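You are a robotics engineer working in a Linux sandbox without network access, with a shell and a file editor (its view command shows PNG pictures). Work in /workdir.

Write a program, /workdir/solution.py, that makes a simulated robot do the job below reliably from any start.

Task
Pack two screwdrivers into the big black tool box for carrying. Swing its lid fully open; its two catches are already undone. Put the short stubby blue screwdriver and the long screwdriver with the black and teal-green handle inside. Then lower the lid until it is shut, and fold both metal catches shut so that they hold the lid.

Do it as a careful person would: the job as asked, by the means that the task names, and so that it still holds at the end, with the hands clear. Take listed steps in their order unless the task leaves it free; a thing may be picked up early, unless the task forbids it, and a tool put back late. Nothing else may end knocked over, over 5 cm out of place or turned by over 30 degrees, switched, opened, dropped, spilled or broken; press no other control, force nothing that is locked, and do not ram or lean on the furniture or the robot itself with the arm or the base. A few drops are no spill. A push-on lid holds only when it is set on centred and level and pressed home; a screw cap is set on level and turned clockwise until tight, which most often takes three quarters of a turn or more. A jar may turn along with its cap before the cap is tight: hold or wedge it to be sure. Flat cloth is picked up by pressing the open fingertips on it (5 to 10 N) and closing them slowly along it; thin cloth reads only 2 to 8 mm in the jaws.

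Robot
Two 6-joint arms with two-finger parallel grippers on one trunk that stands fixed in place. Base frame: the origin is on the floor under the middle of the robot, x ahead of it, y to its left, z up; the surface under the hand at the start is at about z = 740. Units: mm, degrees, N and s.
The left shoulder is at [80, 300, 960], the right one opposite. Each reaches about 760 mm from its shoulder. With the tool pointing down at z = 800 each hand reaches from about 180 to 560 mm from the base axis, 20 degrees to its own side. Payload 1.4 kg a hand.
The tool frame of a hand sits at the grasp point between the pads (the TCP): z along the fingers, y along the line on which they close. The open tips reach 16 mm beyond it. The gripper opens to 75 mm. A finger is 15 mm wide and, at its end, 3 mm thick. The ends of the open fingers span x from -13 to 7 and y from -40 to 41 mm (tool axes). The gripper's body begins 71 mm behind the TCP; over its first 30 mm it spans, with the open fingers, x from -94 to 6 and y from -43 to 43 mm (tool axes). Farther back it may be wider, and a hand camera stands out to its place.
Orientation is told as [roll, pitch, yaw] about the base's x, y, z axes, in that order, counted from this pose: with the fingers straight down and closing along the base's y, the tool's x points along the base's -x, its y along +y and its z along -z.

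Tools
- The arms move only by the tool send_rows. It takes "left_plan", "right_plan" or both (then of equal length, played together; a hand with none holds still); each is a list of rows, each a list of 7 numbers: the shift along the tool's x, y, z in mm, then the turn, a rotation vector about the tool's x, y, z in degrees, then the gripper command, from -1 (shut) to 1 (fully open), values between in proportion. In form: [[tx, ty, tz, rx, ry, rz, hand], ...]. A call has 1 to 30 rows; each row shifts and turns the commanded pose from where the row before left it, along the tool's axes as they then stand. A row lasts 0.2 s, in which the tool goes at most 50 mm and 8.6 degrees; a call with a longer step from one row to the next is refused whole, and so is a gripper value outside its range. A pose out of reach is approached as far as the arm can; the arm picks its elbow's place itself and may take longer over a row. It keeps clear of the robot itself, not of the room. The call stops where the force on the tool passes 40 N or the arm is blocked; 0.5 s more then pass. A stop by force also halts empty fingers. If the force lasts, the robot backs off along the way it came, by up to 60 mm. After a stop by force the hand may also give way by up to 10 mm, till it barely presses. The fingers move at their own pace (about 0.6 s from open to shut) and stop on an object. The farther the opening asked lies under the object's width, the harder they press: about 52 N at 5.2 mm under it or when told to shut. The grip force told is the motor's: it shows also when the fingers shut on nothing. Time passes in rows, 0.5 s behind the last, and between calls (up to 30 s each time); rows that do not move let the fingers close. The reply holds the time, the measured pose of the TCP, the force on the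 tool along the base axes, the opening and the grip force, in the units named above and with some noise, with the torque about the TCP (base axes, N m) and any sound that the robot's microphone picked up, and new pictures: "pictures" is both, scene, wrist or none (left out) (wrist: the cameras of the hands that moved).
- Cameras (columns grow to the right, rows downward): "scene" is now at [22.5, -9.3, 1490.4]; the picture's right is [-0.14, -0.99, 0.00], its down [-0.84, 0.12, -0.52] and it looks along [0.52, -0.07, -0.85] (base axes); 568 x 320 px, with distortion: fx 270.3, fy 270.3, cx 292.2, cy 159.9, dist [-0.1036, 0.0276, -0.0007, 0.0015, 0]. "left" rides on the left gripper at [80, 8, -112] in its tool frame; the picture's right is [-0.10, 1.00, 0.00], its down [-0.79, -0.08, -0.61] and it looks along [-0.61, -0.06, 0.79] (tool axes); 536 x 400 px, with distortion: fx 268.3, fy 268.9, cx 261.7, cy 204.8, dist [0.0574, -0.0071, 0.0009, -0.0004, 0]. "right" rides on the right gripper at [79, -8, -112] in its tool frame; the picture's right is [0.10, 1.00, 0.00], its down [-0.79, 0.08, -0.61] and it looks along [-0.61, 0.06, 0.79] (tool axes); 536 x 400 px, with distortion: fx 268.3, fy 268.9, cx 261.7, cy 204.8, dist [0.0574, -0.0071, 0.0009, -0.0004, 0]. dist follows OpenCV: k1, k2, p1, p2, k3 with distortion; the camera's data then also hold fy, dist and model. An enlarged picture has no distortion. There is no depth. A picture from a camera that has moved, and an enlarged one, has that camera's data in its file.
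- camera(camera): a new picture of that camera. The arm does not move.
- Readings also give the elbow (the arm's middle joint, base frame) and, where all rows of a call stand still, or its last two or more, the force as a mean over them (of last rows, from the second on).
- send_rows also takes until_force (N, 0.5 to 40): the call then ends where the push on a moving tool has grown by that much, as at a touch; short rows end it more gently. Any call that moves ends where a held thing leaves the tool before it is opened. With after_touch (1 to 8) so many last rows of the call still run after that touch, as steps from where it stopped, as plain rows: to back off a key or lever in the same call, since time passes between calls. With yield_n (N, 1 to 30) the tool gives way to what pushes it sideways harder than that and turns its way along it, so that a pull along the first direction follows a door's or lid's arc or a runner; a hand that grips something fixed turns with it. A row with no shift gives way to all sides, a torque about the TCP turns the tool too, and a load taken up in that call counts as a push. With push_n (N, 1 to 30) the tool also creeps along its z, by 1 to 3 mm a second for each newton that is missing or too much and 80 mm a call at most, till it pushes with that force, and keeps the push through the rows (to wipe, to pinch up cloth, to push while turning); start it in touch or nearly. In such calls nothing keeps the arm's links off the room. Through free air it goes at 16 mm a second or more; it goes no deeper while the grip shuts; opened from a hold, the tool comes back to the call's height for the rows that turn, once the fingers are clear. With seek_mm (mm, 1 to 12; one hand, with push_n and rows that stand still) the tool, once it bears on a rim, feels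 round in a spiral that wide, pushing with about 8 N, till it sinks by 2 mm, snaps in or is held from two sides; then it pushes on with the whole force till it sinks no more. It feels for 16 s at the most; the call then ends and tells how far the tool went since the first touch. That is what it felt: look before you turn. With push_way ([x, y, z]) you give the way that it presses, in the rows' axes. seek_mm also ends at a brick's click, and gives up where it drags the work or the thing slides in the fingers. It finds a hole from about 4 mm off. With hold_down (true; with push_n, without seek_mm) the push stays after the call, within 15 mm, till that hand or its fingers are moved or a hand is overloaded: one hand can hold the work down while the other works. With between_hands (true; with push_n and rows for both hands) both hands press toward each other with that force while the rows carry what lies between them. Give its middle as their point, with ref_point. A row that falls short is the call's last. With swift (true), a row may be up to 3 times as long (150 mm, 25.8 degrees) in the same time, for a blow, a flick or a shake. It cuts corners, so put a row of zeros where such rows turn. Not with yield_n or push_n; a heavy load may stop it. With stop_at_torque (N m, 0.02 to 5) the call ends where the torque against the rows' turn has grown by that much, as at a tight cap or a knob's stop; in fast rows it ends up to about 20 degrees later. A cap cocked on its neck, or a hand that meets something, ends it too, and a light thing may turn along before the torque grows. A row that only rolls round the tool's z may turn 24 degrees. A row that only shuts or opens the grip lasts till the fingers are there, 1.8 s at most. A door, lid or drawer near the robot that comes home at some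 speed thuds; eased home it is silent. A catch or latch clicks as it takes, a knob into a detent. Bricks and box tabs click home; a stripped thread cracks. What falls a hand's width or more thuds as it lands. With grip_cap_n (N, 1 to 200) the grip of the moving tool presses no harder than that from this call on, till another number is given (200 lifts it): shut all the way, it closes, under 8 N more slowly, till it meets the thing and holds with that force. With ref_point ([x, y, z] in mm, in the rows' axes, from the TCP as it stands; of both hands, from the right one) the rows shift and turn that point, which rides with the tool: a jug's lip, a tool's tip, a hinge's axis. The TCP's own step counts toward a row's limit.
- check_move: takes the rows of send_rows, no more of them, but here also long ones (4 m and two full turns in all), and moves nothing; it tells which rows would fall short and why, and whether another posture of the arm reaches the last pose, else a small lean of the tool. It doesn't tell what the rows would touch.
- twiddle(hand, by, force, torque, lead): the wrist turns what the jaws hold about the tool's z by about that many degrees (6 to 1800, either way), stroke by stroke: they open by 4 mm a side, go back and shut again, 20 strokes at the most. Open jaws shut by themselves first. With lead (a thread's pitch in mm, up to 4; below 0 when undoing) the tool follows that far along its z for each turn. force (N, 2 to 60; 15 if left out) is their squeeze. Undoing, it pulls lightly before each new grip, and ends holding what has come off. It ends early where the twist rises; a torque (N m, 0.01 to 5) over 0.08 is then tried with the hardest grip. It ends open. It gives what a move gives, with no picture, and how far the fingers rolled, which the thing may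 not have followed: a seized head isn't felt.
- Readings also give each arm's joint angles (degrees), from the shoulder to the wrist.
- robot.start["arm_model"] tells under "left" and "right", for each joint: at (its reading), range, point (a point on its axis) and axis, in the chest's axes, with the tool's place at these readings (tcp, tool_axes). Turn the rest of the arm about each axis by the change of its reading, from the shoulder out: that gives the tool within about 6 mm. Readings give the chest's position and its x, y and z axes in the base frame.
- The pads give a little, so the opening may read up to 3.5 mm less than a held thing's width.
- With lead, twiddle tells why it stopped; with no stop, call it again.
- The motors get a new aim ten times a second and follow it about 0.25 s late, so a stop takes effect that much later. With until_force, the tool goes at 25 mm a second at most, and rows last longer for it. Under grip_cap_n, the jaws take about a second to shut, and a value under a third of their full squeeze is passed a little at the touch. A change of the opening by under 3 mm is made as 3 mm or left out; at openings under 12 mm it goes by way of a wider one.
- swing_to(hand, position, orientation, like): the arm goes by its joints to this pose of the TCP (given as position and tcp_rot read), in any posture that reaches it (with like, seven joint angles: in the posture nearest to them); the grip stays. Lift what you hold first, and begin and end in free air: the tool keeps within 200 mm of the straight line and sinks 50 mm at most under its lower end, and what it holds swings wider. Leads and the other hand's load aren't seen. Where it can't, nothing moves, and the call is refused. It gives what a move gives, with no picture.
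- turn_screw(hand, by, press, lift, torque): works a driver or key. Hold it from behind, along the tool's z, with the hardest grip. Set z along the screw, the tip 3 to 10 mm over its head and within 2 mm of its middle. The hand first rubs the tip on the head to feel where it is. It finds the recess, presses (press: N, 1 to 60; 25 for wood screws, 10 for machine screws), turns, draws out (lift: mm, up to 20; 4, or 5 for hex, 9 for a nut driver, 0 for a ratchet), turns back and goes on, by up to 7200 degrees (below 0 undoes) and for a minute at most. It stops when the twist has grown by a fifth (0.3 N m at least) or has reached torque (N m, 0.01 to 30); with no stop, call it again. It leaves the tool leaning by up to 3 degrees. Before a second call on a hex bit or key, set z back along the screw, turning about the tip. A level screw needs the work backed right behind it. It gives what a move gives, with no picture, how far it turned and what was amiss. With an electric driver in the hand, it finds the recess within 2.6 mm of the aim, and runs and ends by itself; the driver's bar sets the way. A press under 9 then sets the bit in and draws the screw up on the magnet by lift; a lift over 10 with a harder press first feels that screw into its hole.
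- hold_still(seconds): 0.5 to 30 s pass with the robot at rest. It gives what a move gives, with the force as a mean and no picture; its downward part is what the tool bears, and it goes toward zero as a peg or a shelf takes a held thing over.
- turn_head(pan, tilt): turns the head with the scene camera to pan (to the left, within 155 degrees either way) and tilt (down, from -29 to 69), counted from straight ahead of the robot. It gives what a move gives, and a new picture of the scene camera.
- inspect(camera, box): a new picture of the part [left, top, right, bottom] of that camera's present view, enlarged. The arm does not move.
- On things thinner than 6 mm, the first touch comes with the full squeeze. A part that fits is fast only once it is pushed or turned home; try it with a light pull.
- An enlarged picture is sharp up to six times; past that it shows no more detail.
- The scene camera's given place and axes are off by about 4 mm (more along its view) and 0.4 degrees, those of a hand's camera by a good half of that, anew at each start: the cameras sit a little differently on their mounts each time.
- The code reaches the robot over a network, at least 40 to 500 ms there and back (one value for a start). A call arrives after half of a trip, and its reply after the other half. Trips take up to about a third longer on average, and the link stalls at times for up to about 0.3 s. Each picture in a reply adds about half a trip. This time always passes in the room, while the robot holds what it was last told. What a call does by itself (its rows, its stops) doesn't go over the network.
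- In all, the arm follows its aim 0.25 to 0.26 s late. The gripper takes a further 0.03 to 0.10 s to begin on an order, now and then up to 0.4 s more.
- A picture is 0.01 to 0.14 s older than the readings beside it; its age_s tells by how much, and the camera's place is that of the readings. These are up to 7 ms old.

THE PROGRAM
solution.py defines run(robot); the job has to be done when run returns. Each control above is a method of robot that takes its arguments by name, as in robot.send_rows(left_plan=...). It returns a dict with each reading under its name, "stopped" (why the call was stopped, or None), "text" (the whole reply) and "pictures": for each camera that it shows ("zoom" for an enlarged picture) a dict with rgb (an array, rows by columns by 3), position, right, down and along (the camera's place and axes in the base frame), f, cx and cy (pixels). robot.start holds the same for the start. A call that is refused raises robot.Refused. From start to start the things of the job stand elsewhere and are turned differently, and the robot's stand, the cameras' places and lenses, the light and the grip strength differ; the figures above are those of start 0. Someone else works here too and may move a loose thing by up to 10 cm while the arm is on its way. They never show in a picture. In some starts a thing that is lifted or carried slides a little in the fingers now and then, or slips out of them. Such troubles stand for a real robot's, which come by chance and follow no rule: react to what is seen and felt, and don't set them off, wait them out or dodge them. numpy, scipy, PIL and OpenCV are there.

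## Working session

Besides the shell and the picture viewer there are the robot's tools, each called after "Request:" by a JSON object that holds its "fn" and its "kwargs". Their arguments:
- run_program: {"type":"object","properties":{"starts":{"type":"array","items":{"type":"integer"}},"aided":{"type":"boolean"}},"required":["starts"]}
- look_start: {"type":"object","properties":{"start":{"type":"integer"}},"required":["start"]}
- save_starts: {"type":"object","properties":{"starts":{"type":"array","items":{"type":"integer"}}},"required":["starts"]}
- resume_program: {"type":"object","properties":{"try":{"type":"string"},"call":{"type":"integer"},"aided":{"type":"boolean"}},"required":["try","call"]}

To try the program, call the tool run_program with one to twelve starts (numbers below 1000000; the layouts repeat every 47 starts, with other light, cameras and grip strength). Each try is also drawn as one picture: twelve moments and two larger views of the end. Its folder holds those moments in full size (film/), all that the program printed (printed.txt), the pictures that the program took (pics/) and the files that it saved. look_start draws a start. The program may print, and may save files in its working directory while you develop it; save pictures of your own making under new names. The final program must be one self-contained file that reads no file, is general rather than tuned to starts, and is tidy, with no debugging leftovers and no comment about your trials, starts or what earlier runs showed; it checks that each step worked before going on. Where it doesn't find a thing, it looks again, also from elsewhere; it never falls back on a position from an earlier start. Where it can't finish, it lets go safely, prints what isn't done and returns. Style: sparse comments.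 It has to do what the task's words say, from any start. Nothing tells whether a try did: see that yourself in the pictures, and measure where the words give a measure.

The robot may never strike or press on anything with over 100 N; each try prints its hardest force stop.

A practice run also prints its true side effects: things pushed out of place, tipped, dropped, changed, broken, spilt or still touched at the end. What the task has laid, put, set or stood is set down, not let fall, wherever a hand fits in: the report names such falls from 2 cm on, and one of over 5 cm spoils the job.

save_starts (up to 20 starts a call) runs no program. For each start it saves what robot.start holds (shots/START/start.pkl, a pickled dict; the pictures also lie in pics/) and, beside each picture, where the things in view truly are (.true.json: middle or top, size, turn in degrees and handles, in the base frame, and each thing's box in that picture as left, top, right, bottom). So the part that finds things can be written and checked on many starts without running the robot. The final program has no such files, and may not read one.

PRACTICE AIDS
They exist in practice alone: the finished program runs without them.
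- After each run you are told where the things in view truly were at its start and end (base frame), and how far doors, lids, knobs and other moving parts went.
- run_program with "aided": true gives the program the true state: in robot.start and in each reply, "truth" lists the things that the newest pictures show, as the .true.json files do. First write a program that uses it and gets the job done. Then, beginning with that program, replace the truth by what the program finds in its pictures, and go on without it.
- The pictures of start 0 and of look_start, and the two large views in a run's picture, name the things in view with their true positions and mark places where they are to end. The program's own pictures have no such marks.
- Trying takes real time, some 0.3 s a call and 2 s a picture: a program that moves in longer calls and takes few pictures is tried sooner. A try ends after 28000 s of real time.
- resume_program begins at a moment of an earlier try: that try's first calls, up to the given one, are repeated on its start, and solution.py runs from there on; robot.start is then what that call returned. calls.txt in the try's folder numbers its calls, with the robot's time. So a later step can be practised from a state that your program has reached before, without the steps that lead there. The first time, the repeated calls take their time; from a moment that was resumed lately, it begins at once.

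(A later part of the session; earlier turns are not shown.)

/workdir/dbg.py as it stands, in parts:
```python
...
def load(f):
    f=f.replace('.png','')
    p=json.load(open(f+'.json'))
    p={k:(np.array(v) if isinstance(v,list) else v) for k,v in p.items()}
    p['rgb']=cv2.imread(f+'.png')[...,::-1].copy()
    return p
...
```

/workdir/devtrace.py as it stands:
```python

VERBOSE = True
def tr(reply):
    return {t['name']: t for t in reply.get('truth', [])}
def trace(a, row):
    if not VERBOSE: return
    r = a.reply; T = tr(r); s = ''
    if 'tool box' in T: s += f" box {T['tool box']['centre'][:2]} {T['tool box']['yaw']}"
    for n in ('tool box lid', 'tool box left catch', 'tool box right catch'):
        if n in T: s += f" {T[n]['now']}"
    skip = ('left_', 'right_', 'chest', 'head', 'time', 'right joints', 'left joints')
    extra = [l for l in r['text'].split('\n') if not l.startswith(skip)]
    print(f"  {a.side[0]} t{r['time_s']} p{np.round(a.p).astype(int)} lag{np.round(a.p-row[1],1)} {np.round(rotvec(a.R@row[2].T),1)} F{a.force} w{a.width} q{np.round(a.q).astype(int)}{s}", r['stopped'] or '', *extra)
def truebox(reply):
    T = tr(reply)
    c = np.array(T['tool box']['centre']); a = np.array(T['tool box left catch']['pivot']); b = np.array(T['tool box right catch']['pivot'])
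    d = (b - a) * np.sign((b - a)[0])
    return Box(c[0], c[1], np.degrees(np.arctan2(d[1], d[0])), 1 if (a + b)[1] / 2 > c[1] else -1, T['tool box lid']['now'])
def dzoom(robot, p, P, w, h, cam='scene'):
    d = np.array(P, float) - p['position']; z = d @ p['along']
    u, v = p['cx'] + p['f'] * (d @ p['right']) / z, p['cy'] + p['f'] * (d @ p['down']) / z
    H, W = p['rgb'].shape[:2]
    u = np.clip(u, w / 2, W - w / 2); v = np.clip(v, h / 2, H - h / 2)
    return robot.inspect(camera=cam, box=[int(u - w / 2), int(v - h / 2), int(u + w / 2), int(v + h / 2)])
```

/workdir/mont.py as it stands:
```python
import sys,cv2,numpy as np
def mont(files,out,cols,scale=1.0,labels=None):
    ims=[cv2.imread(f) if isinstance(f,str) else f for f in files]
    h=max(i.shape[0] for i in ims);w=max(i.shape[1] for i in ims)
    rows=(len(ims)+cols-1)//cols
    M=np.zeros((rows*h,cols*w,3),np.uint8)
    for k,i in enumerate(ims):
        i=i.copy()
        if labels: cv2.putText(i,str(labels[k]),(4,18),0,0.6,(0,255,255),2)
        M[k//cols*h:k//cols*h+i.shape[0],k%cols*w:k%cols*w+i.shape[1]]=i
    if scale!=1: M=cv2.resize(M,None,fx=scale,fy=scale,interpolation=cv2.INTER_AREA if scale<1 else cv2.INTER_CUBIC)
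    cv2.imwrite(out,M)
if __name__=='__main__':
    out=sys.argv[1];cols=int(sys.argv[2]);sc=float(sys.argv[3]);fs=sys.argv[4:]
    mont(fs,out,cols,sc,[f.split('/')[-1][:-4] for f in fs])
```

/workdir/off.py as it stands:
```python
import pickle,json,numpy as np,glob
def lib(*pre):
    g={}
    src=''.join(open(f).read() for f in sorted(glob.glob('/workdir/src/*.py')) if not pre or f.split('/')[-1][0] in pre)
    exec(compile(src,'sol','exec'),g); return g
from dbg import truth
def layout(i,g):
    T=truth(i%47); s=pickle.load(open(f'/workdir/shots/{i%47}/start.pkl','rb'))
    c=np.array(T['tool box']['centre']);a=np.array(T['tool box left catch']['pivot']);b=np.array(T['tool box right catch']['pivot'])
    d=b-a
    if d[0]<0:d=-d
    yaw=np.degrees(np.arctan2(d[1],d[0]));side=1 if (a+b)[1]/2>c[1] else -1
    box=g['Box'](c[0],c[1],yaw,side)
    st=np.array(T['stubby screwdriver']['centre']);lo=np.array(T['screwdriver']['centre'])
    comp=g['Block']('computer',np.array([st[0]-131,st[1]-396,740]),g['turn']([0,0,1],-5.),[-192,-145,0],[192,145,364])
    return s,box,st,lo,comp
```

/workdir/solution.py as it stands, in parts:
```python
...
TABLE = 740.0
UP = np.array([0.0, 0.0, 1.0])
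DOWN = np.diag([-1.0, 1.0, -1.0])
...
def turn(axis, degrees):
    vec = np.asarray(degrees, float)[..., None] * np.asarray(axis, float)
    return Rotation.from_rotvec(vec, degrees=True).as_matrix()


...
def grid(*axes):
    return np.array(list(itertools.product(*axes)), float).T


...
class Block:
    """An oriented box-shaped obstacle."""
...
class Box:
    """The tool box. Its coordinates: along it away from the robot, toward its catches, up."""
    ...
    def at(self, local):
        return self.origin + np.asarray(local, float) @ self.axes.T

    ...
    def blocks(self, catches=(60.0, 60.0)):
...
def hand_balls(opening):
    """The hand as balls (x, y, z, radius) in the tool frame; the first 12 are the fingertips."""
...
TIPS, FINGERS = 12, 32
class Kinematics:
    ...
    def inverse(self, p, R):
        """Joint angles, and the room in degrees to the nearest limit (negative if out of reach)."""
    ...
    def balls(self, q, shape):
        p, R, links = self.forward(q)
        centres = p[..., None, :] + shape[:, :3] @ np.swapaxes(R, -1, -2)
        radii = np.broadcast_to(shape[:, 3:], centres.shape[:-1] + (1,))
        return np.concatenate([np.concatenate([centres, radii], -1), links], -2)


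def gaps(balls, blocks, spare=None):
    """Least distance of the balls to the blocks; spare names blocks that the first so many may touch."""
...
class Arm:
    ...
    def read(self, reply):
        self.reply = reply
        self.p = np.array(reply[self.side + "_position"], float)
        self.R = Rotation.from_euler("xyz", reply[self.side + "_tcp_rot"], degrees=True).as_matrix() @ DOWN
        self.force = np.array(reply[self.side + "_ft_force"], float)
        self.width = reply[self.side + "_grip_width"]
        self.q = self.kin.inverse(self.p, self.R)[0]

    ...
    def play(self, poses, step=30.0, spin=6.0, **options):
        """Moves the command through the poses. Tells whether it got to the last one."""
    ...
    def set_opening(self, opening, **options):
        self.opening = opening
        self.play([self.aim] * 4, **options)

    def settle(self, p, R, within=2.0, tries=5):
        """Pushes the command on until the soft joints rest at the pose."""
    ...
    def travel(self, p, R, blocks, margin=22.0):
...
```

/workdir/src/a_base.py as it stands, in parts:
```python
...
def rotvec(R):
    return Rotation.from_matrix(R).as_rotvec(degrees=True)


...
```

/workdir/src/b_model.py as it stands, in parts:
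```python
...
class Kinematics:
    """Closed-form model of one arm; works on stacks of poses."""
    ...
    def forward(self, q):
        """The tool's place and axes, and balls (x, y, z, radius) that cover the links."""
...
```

```bash
cd /workdir; d=$(ls -d runs/* | tail -1); cut -c1-220 $d/printed.txt; python3 mont.py v/a.png 3 1 $(ls $d/pics/*.png | tail -n +5)
```

```text
  l t3.2 p[398 302 886] lag[0.  0.3 0. ] [0. 0. 0.] F[-0.6 -0.6  0.2] w50.2 q[ 0 27 93 60  0  0] box [629.0, 80.0] 0.0 -0.0 60.0 60.0 
  l t7.8 p[588  73 962] lag[-2.6  2.6  2.3] [ 0.   0.2 -0.2] F[-5.4  4.8 -2. ] w50.2 q[-31  49  47  47  31 -14] box [629.0, 80.0] 0.0 -0.0 60.0 60.0 
  l t8.9 p[593  69 963] lag[0.5 1.1 5.2] [-0.5 -0.4 -0.4] F[ 5.2 -2.5  3.4] w50.2 q[-31  51  45  47  31 -14] box [629.0, 80.0] 0.0 -0.0 60.0 60.0 
  l t9.9 p[590  70 958] lag[0.3 1.2 3.3] [-0.5  0.1 -0.1] F[-10.    8.   -2.9] w50.2 q[-31  51  44  48  31 -14] box [629.0, 80.0] 0.0 -0.0 60.0 60.0 
down
  l t11.4 p[632  77 936] lag[ 2.9 -2.  16.8] [-0.7 -2.3  0.2] F[ 4.  -3.3  3.4] w50.2 q[-29  60  34  45  31 -11] box [629.0, 80.0] 0.0 -0.0 60.0 60.0 
  l t12.4 p[635  77 935] lag[ 8.4 -4.4 26.9] [-1.3 -4.5  0.7] F[ 5.3 -4.9  5.4] w49.8 q[-28  61  33  45  30 -11] box [629.0, 80.0] 0.0 -0.0 60.0 60.0 
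  l t13.4 p[636  78 934] lag[14.7 -6.2 36.3] [-2.2 -6.6  0.9] F[ 2.1 -2.2  5.2] w49.8 q[-28  61  33  45  30 -11] box [629.0, 80.0] 0.0 -0.0 60.0 60.0 
  l t15.3 p[634  79 930] lag[12.6 -4.7 32.5] [-2.2 -5.8  1.1] F[-6.6  4.4  2.7] w13.2 q[-28  61  34  45  30 -12] box [629.0, 80.0] 0.0 -0.0 60.0 60.0 
swing
  l t16.7 p[634  81 934] lag[  4.9 -10.6  -4.8] [-0.4 -1.7  0.5] F[10.8 -8.8  1.5] w13.2 q[-26  55  44  39  23 -15] box [629.0, 81.0] 0.0 -0.0 60.0 60.0 
  l t17.8 p[634  93 948] lag[  4.4 -13.2  -4.9] [-0.8 -1.3  0.3] F[ 13.5 -10.5   0.5] w12.9 q[-22  49  51  35  14 -18] box [628.0, 83.0] -1.0 8.0 60.0 60.0 
  l t18.8 p[633 108 962] lag[  3.8 -14.8  -3. ] [-1.1 -0.9 -0.3] F[12.  -6.9  1.3] w12.9 q[-18  44  58  31   5 -21] box [628.0, 85.0] -1.0 16.7 60.0 60.0 
  l t19.7 p[632 125 974] lag[  3.1 -16.4  -0.4] [-1.1 -0.9 -0.9] F[ 8.7 -4.9  1.5] w12.9 q[-14  41  63  27  -5 -23] box [627.0, 87.0] -2.0 25.3 60.0 60.0 
  l t20.7 p[632 143 983] lag[  2.9 -18.2   3.7] [-1.6 -1.  -1.2] F[12.9 -5.5  2.5] w12.9 q[-10  38  68  22 -14 -27] box [627.0, 87.0] -2.0 34.7 60.0 60.0 
  l t21.7 p[632 162 989] lag[  2.5 -18.9   7.8] [-2.2 -1.1 -1.3] F[ 1.6 -4.8  2.6] w12.9 q[ -5  36  73  16 -23 -32] box [627.0, 87.0] -2.0 44.3 60.0 60.0 
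  l t22.7 p[631 184 992] lag[  1.7 -18.   12.4] [-2.9 -1.2 -1.7] F[10.  -2.8  2.3] w12.9 q[  0  36  77  10 -33 -37] box [627.0, 87.0] -2.0 54.1 60.0 60.0 
  l t23.7 p[628 206 991] lag[ -1.5 -15.9  16.7] [-2.  -0.9 -1.6] F[ 1.5 -4.   3.2] w12.9 q[  4  36  81   3 -40 -42] box [626.0, 90.0] -1.0 62.8 60.0 60.0 
  l t24.7 p[627 227 987] lag[ -2.6 -12.9  21. ] [-1.9 -0.7 -2.2] F[ 1.2 -2.4  5.2] w12.9 q[  8  39  84  -6 -48 -50] box [626.0, 90.0] -1.0 73.1 60.0 60.0 
  l t25.7 p[626 249 978] lag[-3.7 -7.7 23.1] [-1.7 -0.9 -2.3] F[-4.5 -0.6  4.1] w13.2 q[ 11  42  87 -18 -55 -59] box [626.0, 90.0] -1.0 84.4 60.0 60.0 
  l t26.7 p[625 271 959] lag[-5.  -0.8 19.2] [-1.3 -0.8 -2.1] F[-6.3  2.3  5. ] w13.2 q[ 14  48  89 -35 -60 -72] box [626.0, 90.0] -1.0 99.2 60.0 60.0 
  l t28.9 p[626 278 959] lag[-3.4  6.8 19.1] [-1.2 -0.8 -0.9] F[0.6 1.6 0.4] w49.8 q[ 15  48  89 -35 -60 -72] box [626.0, 90.0] -1.0 101.7 60.0 60.0 
  l t29.9 p[636 278 934] lag[ 3.8 17.9  3. ] [ 0.3 -0.6  2.6] F[-3.1  3.1  1.1] w49.8 q[ 14  48  90 -29 -53 -64] box [626.0, 90.0] -1.0 105.0 60.0 60.0 
  l t30.9 p[636 277 934] lag[ 9.  27.8 -7.5] [0.8 0.1 5. ] F[ 0.9  4.9 -1.4] w49.8 q[ 13  48  89 -28 -53 -64] box [626.0, 90.0] -1.0 105.0 60.0 60.0 
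  l t31.9 p[631 260 936] lag[  9.   21.1 -16.9] [1.  1.7 4.9] F[-1.3  3.6 -2.8] w49.8 q[ 12  47  89 -25 -54 -63] box [622.0, 72.0] -1.0 104.9 60.0 60.0 
  l t32.9 p[628 259 944] lag[  7.4  16.2 -17.7] [0.8 2.2 4. ] F[ 3.1  2.  -3.1] w49.8 q[ 12  47  89 -25 -56 -63] box [622.0, 72.0] -1.0 102.6 60.0 60.0 
  l t33.8 p[629 260 949] lag[  6.6  12.8 -15.1] [0.4 1.6 3. ] F[ 4.4  3.4 -1.8] w49.8 q[ 12  47  89 -27 -56 -64] box [622.0, 72.0] -1.0 102.2 60.0 60.0 
  l t35.0 p[598 277 964] lag[ 3.4 -2.2 -5.8] [-0.   0.3 -0.2] F[ 6.4  1.3 -2.8] w50.2 q[ 15  41  95 -26 -61 -61] box [622.0, 72.0] -1.0 105.0 60.0 60.0 
  l t36.5 p[625 269 956] lag[-1.7  2.2  3. ] [ 0.1 -0.7 -0.3] F[-6.2 -1.   1. ] w50.2 q[ 13  45  90 -27 -56 -63] box [622.0, 72.0] -1.0 105.0 60.0 60.0 
  l t37.5 p[630 267 952] lag[-0.5  3.8  5.6] [ 0.1 -0.7  0. ] F[-5.1 -0.3  1.3] w49.8 q[ 13  46  89 -26 -55 -64] box [622.0, 72.0] -1.0 105.0 60.0 60.0 
  l t38.5 p[630 266 946] lag[0.  4.5 3.7] [ 0.1 -0.3  0.5] F[-6.1 -0.6  1. ] w50.2 q[ 13  46  89 -26 -55 -64] box [622.0, 72.0] -1.0 105.0 60.0 60.0 
  l t40.3 p[631 264 952] lag[0.6 3.  9.3] [ 0.1 -1.4 -0.3] F[-2.1  0.7  2.8] w13.5 q[ 13  46  89 -27 -56 -64] box [622.0, 72.0] -1.0 105.0 60.0 60.0 
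back
  l t41.6 p[633 251 963] lag[ 3.4 11.4 -2.9] [ 0.1 -0.8  0.8] F[-3.1  3.8  0. ] w13.5 q[ 10  41  85  -8 -47 -48] box [622.0, 72.0] -1.0 97.7 60.0 60.0 
  l t42.8 p[634 227 979] lag[ 4.7 15.6  1.7] [ 0.4 -1.5  1.2] F[-2.8  4.1 -0.3] w13.5 q[  4  37  80   6 -35 -37] box [622.0, 72.0] -1.0 84.2 60.0 60.0 
  l t44.0 p[635 192 990] lag[ 5.6 11.3  8.9] [ 1.  -2.3  0.8] F[-2.7  1.9  2.3] w13.5 q[ -3  35  74  17 -22 -29] box [622.0, 72.0] -1.0 66.9 60.0 60.0 
  l t45.2 p[635 157 991] lag[ 5.8  6.1 13.7] [ 0.5 -2.6  0.3] F[-8.6  2.1 -1. ] w13.5 q[-10  37  67  25  -8 -23] box [622.0, 72.0] -1.0 50.1 60.0 60.0 
  l t46.8 p[630 138 992] lag[  0.2 -13.2  14.8] [-1.5 -2.1 -2. ] F[-1.4 -1.2  0.9] w30.7 q[-11  37  67  25 -10 -24] box [622.0, 73.0] -1.0 32.1 60.0 60.0 
free?
  l t48.4 p[630 138 992] lag[  0.2 -13.4  14.7] [-1.6 -2.1 -2. ] F[-1.5 -2.3  1. ] w30.7 q[-11  37  67  25 -10 -24] box [622.0, 73.0] -1.0 32.0 60.0 60.0 
  l t50.0 p[630 132 994] lag[  0.2 -18.9  17.1] [-3.4 -1.8 -1. ] F[-1.1 -3.1  1.5] w13.5 q[-12  37  67  24 -11 -27] box [622.0, 76.0] -2.0 30.9 60.0 60.0 
  l t51.4 p[630 104 979] lag[  0.3 -18.4  13.6] [-3.1 -1.5 -0.9] F[ 3.3 -4.7  2.8] w13.5 q[-18  43  58  32   3 -21] box [622.0, 77.0] -2.0 17.0 60.0 60.0 
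  l t52.7 p[629  82 954] lag[ -0.5 -16.7   7.8] [-2.6 -1.6 -0.9] F[-15.4   2.4  -0.1] w13.5 q[-24  50  49  37  16 -17] box [622.0, 80.0] -3.0 2.1 60.0 60.0 
  l t53.9 p[628  75 947] lag[-0.6 -5.1 25. ] [-2.6 -1.7 -0.4] F[-13.7   6.9   0.4] w13.5 q[-28  59  34  47  28 -12] box [622.0, 81.0] -3.0 -0.0 60.0 60.0  heard: thud
  l t55.5 p[630  77 935] lag[ 0.5 -3.3 13. ] [-1.5 -1.4  0.1] F[-6.8  3.3  0.5] w49.5 q[-28  60  35  46  29 -12] box [622.0, 81.0] -3.0 -0.0 60.0 60.0 
  l t56.3 p[629  78 959] lag[ -0.2  -2.1 -23.3] [-1.5 -1.5  0.1] F[-7.1  4.9 -1.6] w49.5 q[-28  63  23  54  29 -12] box [622.0, 81.0] -3.0 -0.0 60.0 60.0  left hand out of reach, approached as far as the arm can: row 1 (
```

View /workdir/v/a.png

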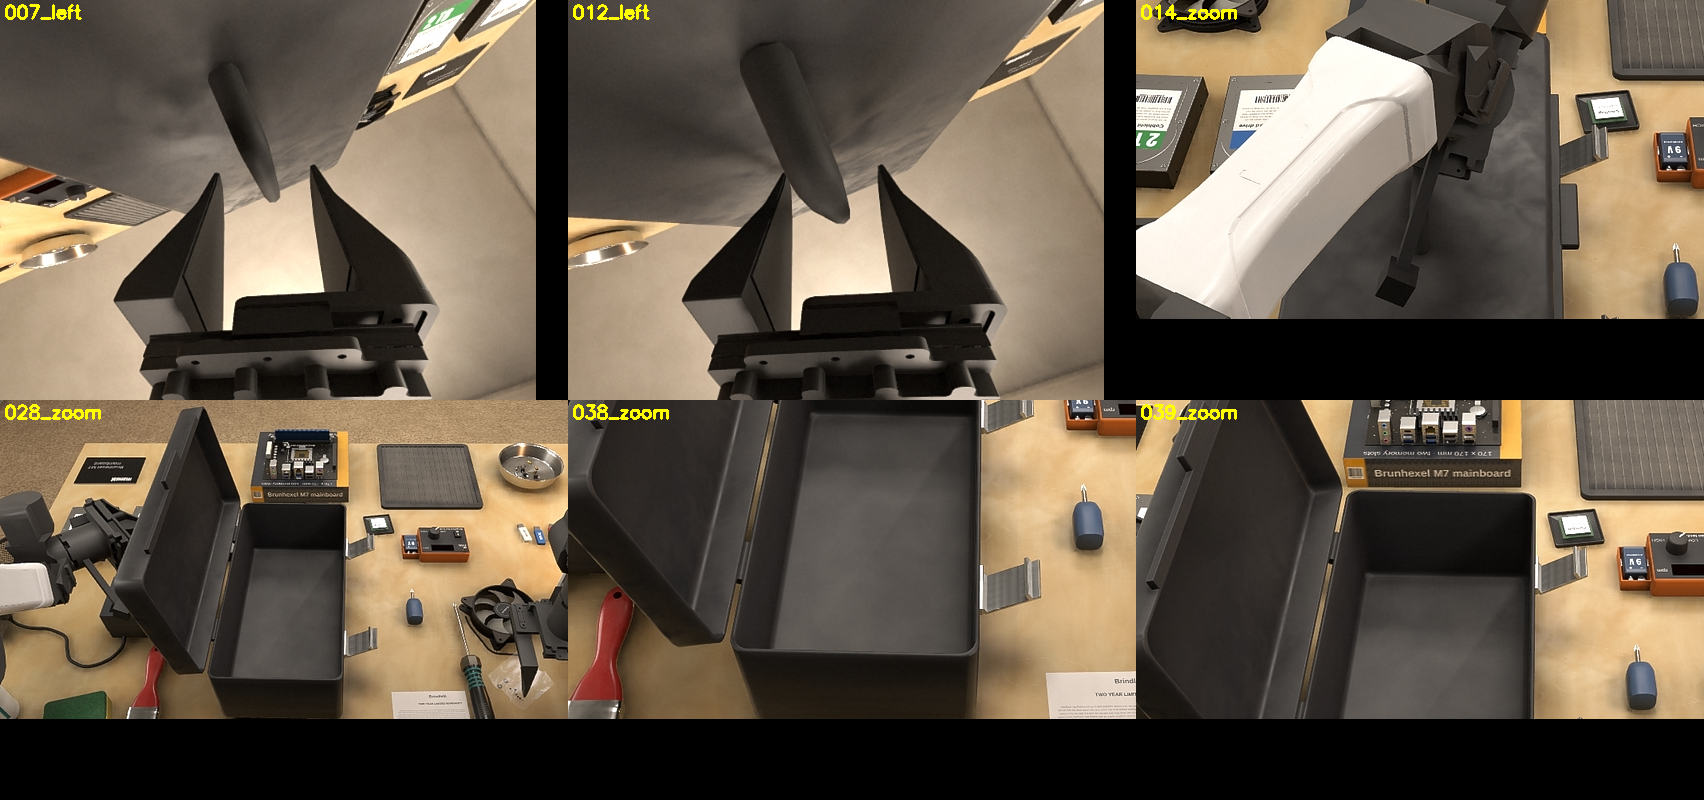

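```bash
cd /workdir; python3 - <<'E'
s=open('devtrace.py').read()
s=s.replace("VERBOSE = True\n","""VERBOSE = True
import pickle
LOG = open('log.txt', 'w', buffering=1); DATA = open('data.pkl', 'wb', buffering=0)
def log(*a): print(*a, file=LOG)
""")
s=s.replace("    print(f\"  {a.side[0]}","    DATA.write(pickle.dumps((a.side, row[1], row[2], {k: v for k, v in r.items() if k not in ('pictures',)})))\n    log(f\"  {a.side[0]}")
open('devtrace.py','w').write(s)
E
cat > x.py <<'E'
def run(robot):
    r=robot.turn_head(pan=0,tilt=52);pic=r['pictures']['scene']
    box=truebox(r);st=tr(r)['stubby screwdriver']['centre']
    comp=Block('computer',np.array([st[0]-131,st[1]-396,740]),turn([0,0,1],-5.),[-192,-145,0],[192,145,364])
    table=Block('table',np.zeros(3),np.eye(3),[200,-900,640],[1200,900,TABLE+60])
    arms={s:Arm(robot,s) for s in ('left','right')}
    A=arms['left' if box.side>0 else 'right'];K=A.kin
    A.set_opening(0)
    state=[60,60]
    for c,u in enumerate(Box.CATCHES):
        AZ,TI,RO=grid(range(-10,91,10),range(10,91,10),range(-90,91,30))
        R=turn(UP,box.yaw-box.side*AZ)@turn([0,1,0],-TI)@DOWN@turn(UP,RO)
        way=[(175,92),(150,97),(140,115),(126,127),(110,131)]
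        room=np.full(len(AZ),1e3);gap=room.copy()
        for f,h in way:
            p=box.at([u,f,h])-R[:,:,2]*12
            q,m=K.inverse(p,R);room=np.minimum(room,m)
            gap=np.minimum(gap,gaps(K.balls(q,hand_balls(0)),box.blocks(state)+[table,comp],{f'catch{c}':999,'lid':TIPS,'body':TIPS}))
        sc=np.minimum(room,15)+np.minimum(gap,20)+30*(R[:,:,2]@-box.front)
        sc[(room<0)|(gap<0)]-=100
        k=sc.argmax();R=R[k];log('catch',c,AZ[k],TI[k],RO[k],room[k],gap[k])
        P=[box.at([u,f,h])-R[:,2]*12 for f,h in way]
        A.travel(P[0],R,box.blocks(state)+[table,comp]);A.settle(P[0],R)
        w=robot.camera(camera=A.side)['pictures'][A.side]
        dzoom(robot,w,box.at([u,130,105]),200,150,A.side)
        dzoom(robot,pic,box.at([u,130,105]),70,50)
        for p in P[1:]:
            A.play([(p,R)],step=8)
        dzoom(robot,pic,box.at([u,130,105]),70,50)
        for k in range(1,9):
            A.play([(P[-1]-box.front*8*k,R)],step=8)
            if 'click' in A.heard: break
        w=robot.camera(camera=A.side)['pictures'][A.side]
        dzoom(robot,pic,box.at([u,130,105]),70,50)
        A.play([(P[-1]+box.front*50,R)])
        w=robot.camera(camera=A.side)['pictures'][A.side]
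        dzoom(robot,w,box.at([u,110,115]),200,150,A.side)
        box=truebox(robot.camera(camera='scene'));state[c]=0
E
cat src/[abc]*.py devtrace.py x.py > solution.py
```

```text
(no output)
```

Request:
{"fn": "run_program", "kwargs": {"starts": [0], "aided": true}}

```text
start 0: the program ran to its end; ended at 46 s after 54 calls; force stops 0; side effects: tool box was pushed out of place; picture: runs/010_start0/film.png
truly, at the start (base frame, mm): tool box lid middle [629.0, 75.0, 896.0], turned to -0.0 degrees (shut 0.0, open 105.0); stubby screwdriver middle [660.0, -140.0, 755.0], turned 90.0 degrees; tool box middle [629.0, 80.0, 801.0], turned 0.0 degrees; screwdriver middle [526.0, -227.0, 756.0], turned 94.0 degrees; tool box left catch middle [519.0, -47.0, 835.0], turned to 60.0 degrees (shut 0.0, open 60.0); tool box right catch middle [739.0, -47.0, 835.0], turned to 60.0 degrees (shut 0.0, open 60.0); dusting brush middle [455.0, 320.0, 748.0], turned -178.0 degrees; washer bag middle [498.0, -310.0, 748.0]; washer middle [490.0, -275.0, 741.0], turned 90.0 degrees; sponge middle [420.0, 420.0, 756.0]; washer middle [501.0, -287.0, 741.0], turned 90.0 degrees; warranty leaflet middle [435.0, -151.0, 740.0], its own corners [[481.0, -213.0, 740.0], [478.0, -88.0, 740.0], [388.0, -90.0, 740.0], [391.0, -215.0, 741.0]], 100% lying open; fan connector middle [552.0, -335.0, 743.0], turned 173.0 degrees; fan lead middle [583.0, -272.0, 742.0]; computer middle [529.0, -536.0, 922.0], turned 85.0 degrees; case fan rotor middle [642.0, -307.0, 753.0], turned to -0.0 degrees (shut 0.0, open 360.0)
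truly, at the end (base frame, mm): tool box lid middle [631.0, 132.0, 896.0], turned to -0.0 degrees (shut 0.0, open 105.0); stubby screwdriver middle [660.0, -140.0, 755.0], turned 90.0 degrees; tool box middle [631.0, 137.0, 801.0], turned -3.0 degrees; screwdriver middle [526.0, -227.0, 756.0], turned 94.0 degrees; tool box left catch middle [516.0, 32.0, 853.0], turned to 4.2 degrees (shut 0.0, open 60.0); tool box right catch middle [735.0, 21.0, 853.0], turned to 3.9 degrees (shut 0.0, open 60.0); dusting brush middle [455.0, 320.0, 748.0], turned -178.0 degrees; sponge middle [420.0, 420.0, 756.0]; block battery middle [825.0, -149.0, 753.0], turned 90.0 degrees; processor middle [900.0, -85.0, 746.0], turned 98.0 degrees; chip tray middle [900.0, -85.0, 743.0], turned 98.0 degrees; fan tester middle [825.0, -198.0, 758.0], turned 90.0 degrees; tester switch middle [838.0, -245.0, 771.0], turned to -10.0 degrees (shut -10.0, open 10.0); spray bottle middle [425.0, 575.0, 875.0], turned 110.0 degrees; drive dock middle [656.0, 350.0, 773.0], turned 90.0 degrees; dock cord middle [574.0, 487.0, 746.0]
truly, parts that move: tool box lid turns from 0 (shut) to 105 (open) degrees: -0 at the start, -0 to -0 on the way, -0 at the end; tool box left catch turns from 0 (shut) to 60 (open) degrees: 60 at the start, 4 to 60 on the way, 4.2 at the end; tool box right catch turns from 0 (shut) to 60 (open) degrees: 60 at the start, 3.2 to 60 on the way, 3.9 at the end; case fan rotor turns from 0 (shut) to 360 (open) degrees: -0 at the start, -0 to -0 on the way, -0 at the end; speed dial turns from 0 (shut) to 270 (open) degrees: 0 at the start, 0 to 0 on the way, 0 at the end; tester switch turns from -10 (shut) to 10 (open) degrees: -10 at the start, -10 to -10 on the way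, -10 at the end
```

```bash
cd /workdir; d=$(ls -d runs/* | tail -1); cut -c1-220 $d/log.txt; python3 mont.py v/a.png 3 1 $(ls $d/pics/*.png | tail -n +5 | grep zoom)
```

```text
  r t3.0 p[ 398 -298  885] lag[0.1 0.3 0. ] [0.1 0.  0.1] F[-0.3 -0.3  0.9] w0.0 q[ 0 27 93 60  1  0] box [629.0, 80.0] 0.0 -0.0 60.0 60.0 
catch 0 80.0 60.0 60.0 14.19234322943882 27.267949192431047
  r t6.6 p[ 516 -108  840] lag[-0.3 -2.8  2.5] [-0.5 -0.1 -0.3] F[-1.6 -0.5 -0.9] w0.0 q[ 7 49 84 20 55  2] box [629.0, 80.0] 0.0 -0.0 60.0 60.0 
  r t7.6 p[ 517 -105  840] lag[ 0.8 -2.4  3.6] [-0.5 -0.6 -0.4] F[-3.4 -1.2  0.9] w0.0 q[ 7 49 84 19 56  2] box [629.0, 80.0] 0.0 -0.0 60.0 60.0 
  r t9.2 p[514 -82 843] lag[-2.1 -2.  -0.1] [0.4 0.5 0.2] F[-2.  -0.1  0.4] w0.0 q[10 49 84 16 55  6] box [629.0, 80.0] 0.0 -0.0 60.0 60.0 
  r t10.4 p[513 -75 848] lag[ -3.7  -5.1 -13.1] [-0.2  1.6 -0.2] F[-1.1 -1.8 -2.8] w0.0 q[11 49 84 17 54  8] box [629.0, 80.0] 0.0 -0.0 56.0 60.0 
  r t11.6 p[514 -61 861] lag[ -2.9  -4.9 -12. ] [-0.1  1.4 -0.1] F[-0.5 -1.1 -2.9] w0.0 q[12 48 83 17 53 10] box [629.0, 80.0] 0.0 -0.0 32.0 60.0 
  r t12.8 p[513 -46 865] lag[ -3.5  -5.8 -12. ] [-0.5  1.7 -0.4] F[-0.2 -2.  -2.2] w0.0 q[14 48 82 17 52 13] box [629.0, 80.0] 0.0 -0.0 4.2 60.0 
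  r t13.7 p[515 -44 864] lag[ -1.4 -12.8 -12.9] [-1.1  1.9 -1.3] F[-0.7 -3.2 -2.4] w0.0 q[14 48 82 16 51 13] box [629.0, 80.0] 0.0 -0.0 4.1 60.0 
  r t14.5 p[519 -41 865] lag[  2.2 -17.3 -11.9] [-1.8  1.5 -2.1] F[-5.4 -5.6 -0.9] w0.0 q[15 48 81 16 49 14] box [629.0, 82.0] -1.0 -0.0 4.1 60.0 
  r t15.5 p[520 -33 868] lag[  2.7 -16.9  -8.8] [-1.9  1.3 -2.1] F[-5.7 -5.8  0.2] w0.0 q[16 48 80 16 49 15] box [629.0, 89.0] -2.0 -0.0 4.0 60.0 
  r t16.3 p[520 -26 870] lag[  3.1 -18.2  -7.1] [-2.   1.2 -2.2] F[-5.9 -5.4  0.4] w0.0 q[17 48 80 15 48 16] box [629.0, 94.0] -3.0 -0.0 4.0 60.0 
  r t17.1 p[519 -17 871] lag[  2.2 -17.7  -5.8] [-2.   1.2 -2.2] F[-4.5 -5.4  0. ] w0.0 q[17 48 79 15 47 18] box [629.0, 100.0] -4.0 -0.0 4.0 60.0 
  r t18.1 p[518  -8 871] lag[  1.  -16.5  -5.7] [-1.9  1.4 -1.9] F[-6.5 -6.3  0.7] w0.0 q[18 48 79 14 47 19] box [630.0, 108.0] -5.0 -0.0 4.0 60.0 
  r t18.9 p[522  -2 872] lag[  4.9 -17.8  -4.6] [-1.8  0.7 -2.2] F[-5.  -5.   0.6] w0.0 q[19 49 77 14 46 19] box [630.0, 112.0] -6.0 -0.0 4.0 60.0 
  r t19.9 p[522   7 872] lag[  5.  -17.6  -5.1] [-1.8  0.6 -2.2] F[-4.9 -5.6  1.4] w0.0 q[20 50 77 13 46 20] box [629.0, 118.0] -7.0 -0.0 4.1 60.0 
  r t21.6 p[518 -90 871] lag[ 1.9 -0.4 -5.8] [-0.3  0.4 -0.4] F[-1.   1.2 -0.4] w0.0 q[ 9 46 81 23 55  5] box [629.0, 118.0] -7.0 -0.0 4.2 60.0 
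catch 1 50.0 70.0 90.0 15.753297029513341 20.3875028015525
  r t26.1 p[707 -79 840] lag[-1.2 -1.9  4.2] [-0.2  0.2  0.2] F[-12.9  -0.8   3.5] w0.0 q[  8  74  55 -14  32  76] box [629.0, 118.0] -7.0 -0.0 4.2 60.0 
  r t27.1 p[710 -77 838] lag[ 0.1 -1.8  5.6] [-0.4 -0.   0.3] F[-7.3 -1.5  2. ] w0.0 q[  8  75  54 -14  32  76] box [629.0, 118.0] -7.0 -0.0 4.2 60.0 
  r t28.0 p[711 -77 841] lag[ 2.6 -2.   9.6] [-0.  -1.1  0.1] F[-1.1 -1.   2. ] w0.0 q[  8  75  54 -16  32  77] box [629.0, 118.0] -7.0 -0.0 4.2 60.0 
  r t29.0 p[710 -77 839] lag[ 4.2 -2.4 11.4] [ 0.3 -1.6  0. ] F[-3.1 -0.3  1.8] w0.0 q[  8  75  54 -16  32  77] box [629.0, 118.0] -7.0 -0.0 4.2 60.0 
  r t30.0 p[707 -75 833] lag[ 2.7 -0.8  7.9] [ 0.4 -1.1  0. ] F[ 2.2 -0.2  0. ] w0.0 q[  9  75  55 -16  32  77] box [629.0, 118.0] -7.0 -0.0 4.2 60.0 
  r t31.0 p[706 -76 831] lag[ 0.8 -0.7  3.5] [ 0.3 -0.3 -0.1] F[-1.  -0.1  1.1] w0.0 q[  9  75  55 -15  32  77] box [629.0, 118.0] -7.0 -0.0 4.2 60.0 
  r t32.9 p[713 -54 849] lag[ 1.3 -1.4  7.6] [ 0.  -0.6  0.3] F[-15.6  -3.4   3.3] w0.0 q[ 11  76  50 -13  30  78] box [629.0, 118.0] -7.0 -0.0 4.2 60.0 
  r t34.1 p[712 -46 852] lag[-1.2 -3.6 -7.4] [-0.3  0.9  0.2] F[-1.1 -1.  -1.2] w0.0 q[ 11  75  48 -10  29  78] box [629.0, 118.0] -7.0 -0.0 4.2 56.1 
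  r t35.3 p[715 -33 869] lag[ 0.9 -4.7 -1.9] [-0.3  0.2 -0. ] F[ 0.6  0.6 -0.3] w0.0 q[13 75 45 -7 28 78] box [629.0, 118.0] -7.0 -0.0 4.2 24.4 
  r t36.5 p[720 -21 881] lag[ 3.7 -8.7  6. ] [-0.  -0.8 -0.5] F[-10.   -4.4   1.7] w0.0 q[14 76 41 -5 27 79] box [629.0, 118.0] -7.0 -0.0 4.2 3.7 
  r t37.6 p[725 -20 878] lag[  8.  -16.    2.7] [-0.4 -0.5 -1.6] F[-12.3  -5.    2.5] w0.0 q[14 78 37 -3 25 79] box [629.0, 118.0] -7.0 -0.0 4.2 3.5 
  r t38.4 p[730 -20 876] lag[ 11.2 -23.2   0.8] [-0.8 -0.3 -2.6] F[-12.1  -6.8   1.5] w0.0 q[14 80 34 -1 24 80] box [629.0, 118.0] -7.0 -0.0 4.2 3.4 
  r t39.4 p[732 -14 876] lag[ 12.8 -25.1   0.4] [-1.  -0.4 -3. ] F[-10.   -5.8   1.2] w0.0 q[15 82 29  1 23 80] box [630.0, 122.0] -6.0 -0.0 4.2 3.4 
  r t40.4 p[733  -6 874] lag[ 12.7 -25.5  -1.2] [-1.  -0.2 -3.1] F[-8.3 -6.4  1.4] w0.0 q[15 85 23  4 22 80] box [631.0, 127.0] -5.0 -0.0 4.2 3.4 
  r t41.4 p[734  -2 874] lag[ 13.1 -29.8  -1.4] [-1.1 -0.1 -3.6] F[-2.7 -5.5  2.6] w0.0 q[16 88 17  7 22 80] box [631.0, 128.0] -5.0 -0.0 4.2 3.2 
  r t42.2 p[735  -2 875] lag[ 12.3 -37.8  -0.1] [-1.1 -0.2 -3.6] F[-0.2 -4.6  0.7] w0.0 q[16 88 17  7 21 80] box [631.0, 128.0] -5.0 -0.0 4.2 3.2  right hand out of reach, approached as far as the arm can: row 1 (row 1: 
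  r t43.4 p[728   7 853] lag[  4.3 -35.9 -22.3] [-2.   2.  -3.5] F[ 4.8 -3.  -2.3] w0.0 q[17 90 17  8 21 81] box [631.0, 133.0] -4.0 -0.0 4.2 3.7  right hand out of reach, approached as far as the arm can: row 3 (row 3: 
  r t44.4 p[726  12 859] lag[  1.3 -38.7 -16.3] [-1.8  1.6 -3.2] F[-2.4 -5.1 -0.8] w0.0 q[17 88 20  6 20 81] box [631.0, 137.0] -3.0 -0.0 4.2 3.6  right hand out of reach, approached as far as the arm can: row 2 (row 2: 
  r t45.8 p[700 -28 890] lag[-10.2  34.2  14.9] [ 2.6 -1.8  4.5] F[ 9.6  1.5 -1.7] w0.0 q[ 12  72  51 -12  33  79] box [631.0, 137.0] -3.0 -0.0 4.2 3.9 
```

View /workdir/v/a.png

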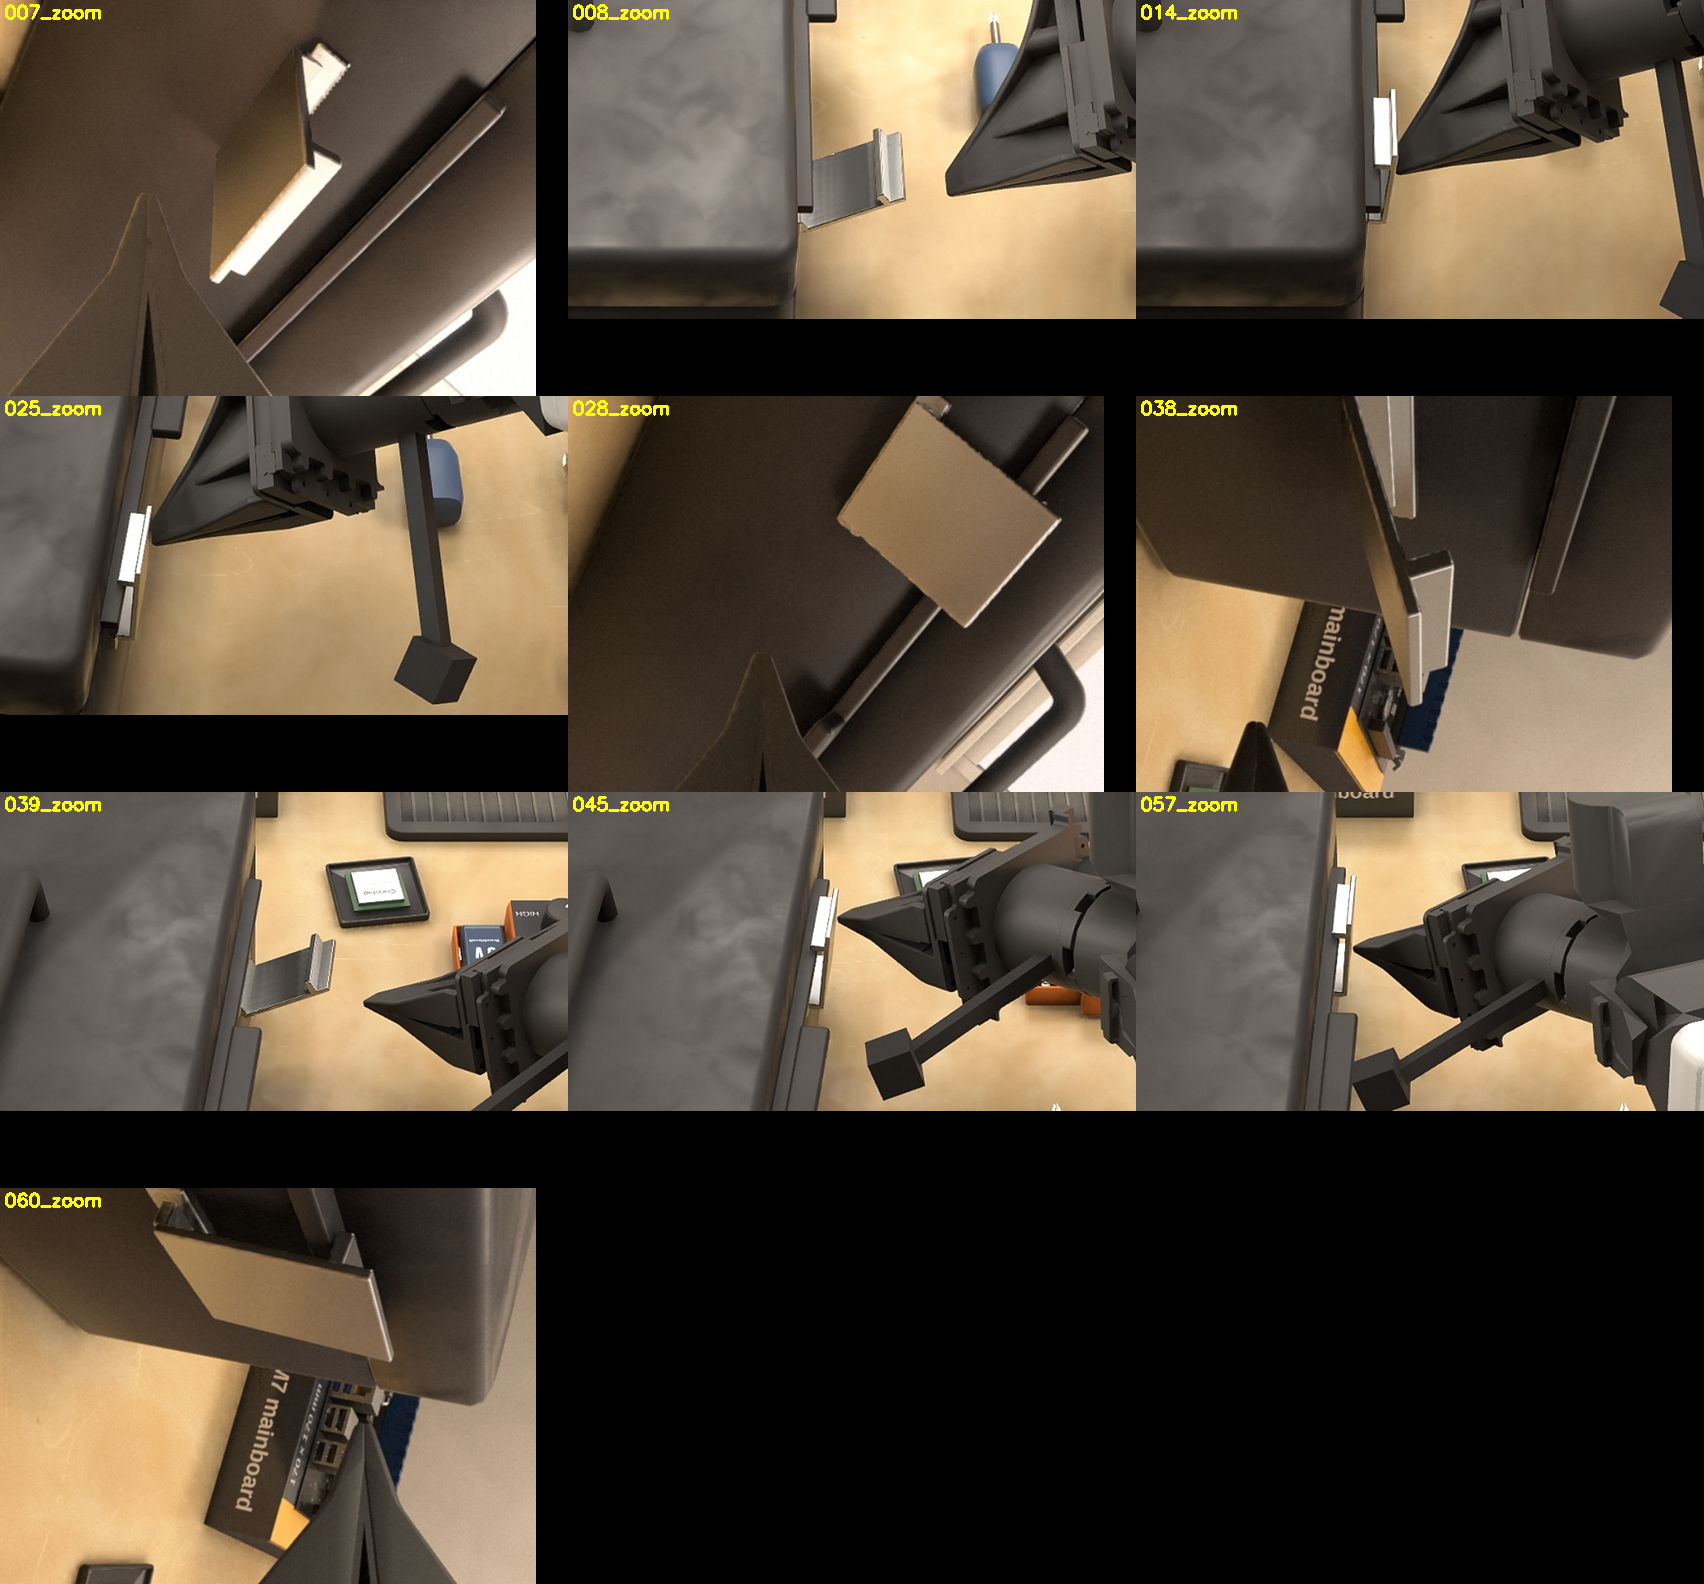

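```bash
cd /workdir; cat >> off.py <<'E'
def records(path):
    f=open(path,'rb');out=[]
    while True:
        try: out.append(pickle.load(f))
        except EOFError: return out
E
python3 - <<'E'
from off import *
g=lib('a','b');globals().update(g)
s,box,st,lo,comp=layout(0,g)
rec=records('runs/010_start0/data.pkl')
K=Kinematics(s,'right')
X=[];Y=[]
for side,cp,cR,r in rec[:-4]:
    p=np.array(r['right_position']);R=Rotation.from_euler('xyz',r['right_tcp_rot'],degrees=True).as_matrix()@DOWN
    q,_=K.inverse(p,R);qc,_=K.inverse(cp,cR)
    p0,R0,_=K.forward(q);P,RR,_=K.forward(q+np.eye(6)*0.01)
    J=np.r_[(P-p0).T/1000,np.radians(rotvec(RR@R0.T)).T]/np.radians(0.01)
    tau=J.T@np.r_[r['right_ft_force'],r['right_moment']]
    X.append(q-qc);Y.append(tau)
    print(np.round(q-qc,2),np.round(tau,2))
X=np.radians(X);Y=np.array(Y)
print([(round(float(X[:,k]@Y[:,k]/(X[:,k]@X[:,k])),1),round(np.corrcoef(X[:,k],Y[:,k])[0,1],2)) for k in range(6)])
E
```

```text
[ 0.01  0.02 -0.03  0.01  0.1  -0.09] [-0.08 -0.26 -0.09  0.11 -0.07 -0.03]
[-0.21 -0.68  0.26  0.62 -0.53 -0.29] [ 0.08  0.65  0.75  0.35 -0.1   0.  ]
[-0.18 -0.95  0.62 -0.2  -0.61 -0.05] [0.08 0.07 0.85 0.61 0.23 0.12]
[-0.3  -0.01  0.22  0.45  0.64 -0.28] [0.44 0.08 0.5  0.34 0.25 0.05]
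[-0.54  1.24  0.71 -0.05  0.27 -0.3 ] [-0.48  1.29  0.99  0.2  -0.3  -0.29]
[-0.54  1.12  0.7  -0.18  0.44 -0.39] [-0.34  1.38  0.94  0.2  -0.32 -0.18]
[-0.54  0.89  0.83  0.25  0.09 -0.24] [-0.83  1.11  0.8   0.22 -0.3  -0.12]
[-1.23  0.6   1.11  0.76 -0.49 -0.5 ] [-1.23  1.32  1.12  0.41 -0.35 -0.13]
[-1.63  0.28  1.01  1.13 -1.33 -0.64] [-1.16  1.05  2.06  1.15  0.01 -0.1 ]
[-1.55 -0.05  0.74  1.66 -1.52 -0.74] [-1.15  0.58  1.87  1.19  0.14 -0.02]
[-1.66 -0.4   0.91  1.83 -1.6  -0.8 ] [-0.84  0.53  1.88  1.24  0.26  0.01]
[-1.55 -0.76  1.25  1.77 -1.64 -0.68] [-1.19  0.61  1.66  1.06  0.07 -0.02]
[-1.43 -0.71  1.22  1.91 -1.34 -0.65] [-0.92  0.42  1.99  1.34  0.36 -0.03]
[-1.65 -0.62  0.87  1.62 -1.43 -0.83] [-0.81  0.34  1.56  1.08  0.27  0.04]
[-1.61 -0.65  1.08  1.35 -1.46 -0.81] [-1.02 -0.13  1.27  0.96  0.31 -0.05]
[-0.02  0.9  -0.4  -0.29 -0.4   0.32] [0.64 0.23 0.3  0.12 0.01 0.05]
[-0.19 -0.97  0.66  0.74  0.25 -0.35] [ 2.38 -0.72  1.12  0.56  1.82 -0.  ]
[-0.19 -0.76 -0.11  1.24  0.29 -0.64] [ 0.67 -0.42  0.61  0.29  0.92 -0.03]
[-0.25 -0.68 -0.33  0.16  0.26 -0.37] [-0.35 -1.2  -0.61 -0.28  0.19  0.01]
[-0.31 -0.51 -0.55 -0.5   0.32 -0.07] [ 0.51 -0.88 -0.2  -0.13  0.46 -0.04]
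[-0.15 -0.36 -0.18 -0.73  0.22  0.15] [-0.61 -0.32 -0.47 -0.24 -0.29  0.  ]
[-0.08 -0.31  0.22 -0.4   0.08  0.31] [ 0.19 -0.62 -0.27 -0.13  0.21  0.02]
[-0.21 -0.58 -0.25  0.33  0.4  -0.29] [ 1.69 -0.56  1.33  0.63  1.95 -0.14]
[-0.34  0.51 -0.02  0.55  0.43 -0.31] [-0.26  0.89  0.67  0.27  0.09 -0.14]
[-0.43  0.12 -0.13  0.41  0.27 -0.42] [ 0.25  0.17  0.04  0.02 -0.01  0.01]
[-0.78 -0.79  0.68 -0.54  0.13 -0.35] [-0.04 -0.44  0.66  0.46  1.03 -0.16]
[-1.31 -0.25 -0.11  0.14 -0.49 -0.36] [ 0.18 -0.73  0.61  0.57  1.26 -0.14]
[-1.82 -0.41  0.29  0.25 -1.08 -0.52] [-1.07 -0.02  0.98  0.77  0.98 -0.24]
[-1.92 -0.44  0.34  0.28 -1.45 -0.62] [-1.01 -0.01  0.7   0.63  0.72 -0.23]
[-1.92 -1.02  1.81 -0.51 -1.52 -0.53] [-1.87 -0.22  0.36  0.51  0.42 -0.18]
[-2.2  -1.6   2.89 -0.81 -1.75 -0.52] [-2.87 -1.61 -0.89 -0.26 -0.13 -0.09]
[(38.7, np.float64(0.76)), (37.8, np.float64(0.72)), (37.9, np.float64(0.23)), (34.5, np.float64(0.8)), (-7.3, np.float64(0.09)), (7.8, np.float64(0.23))]
```

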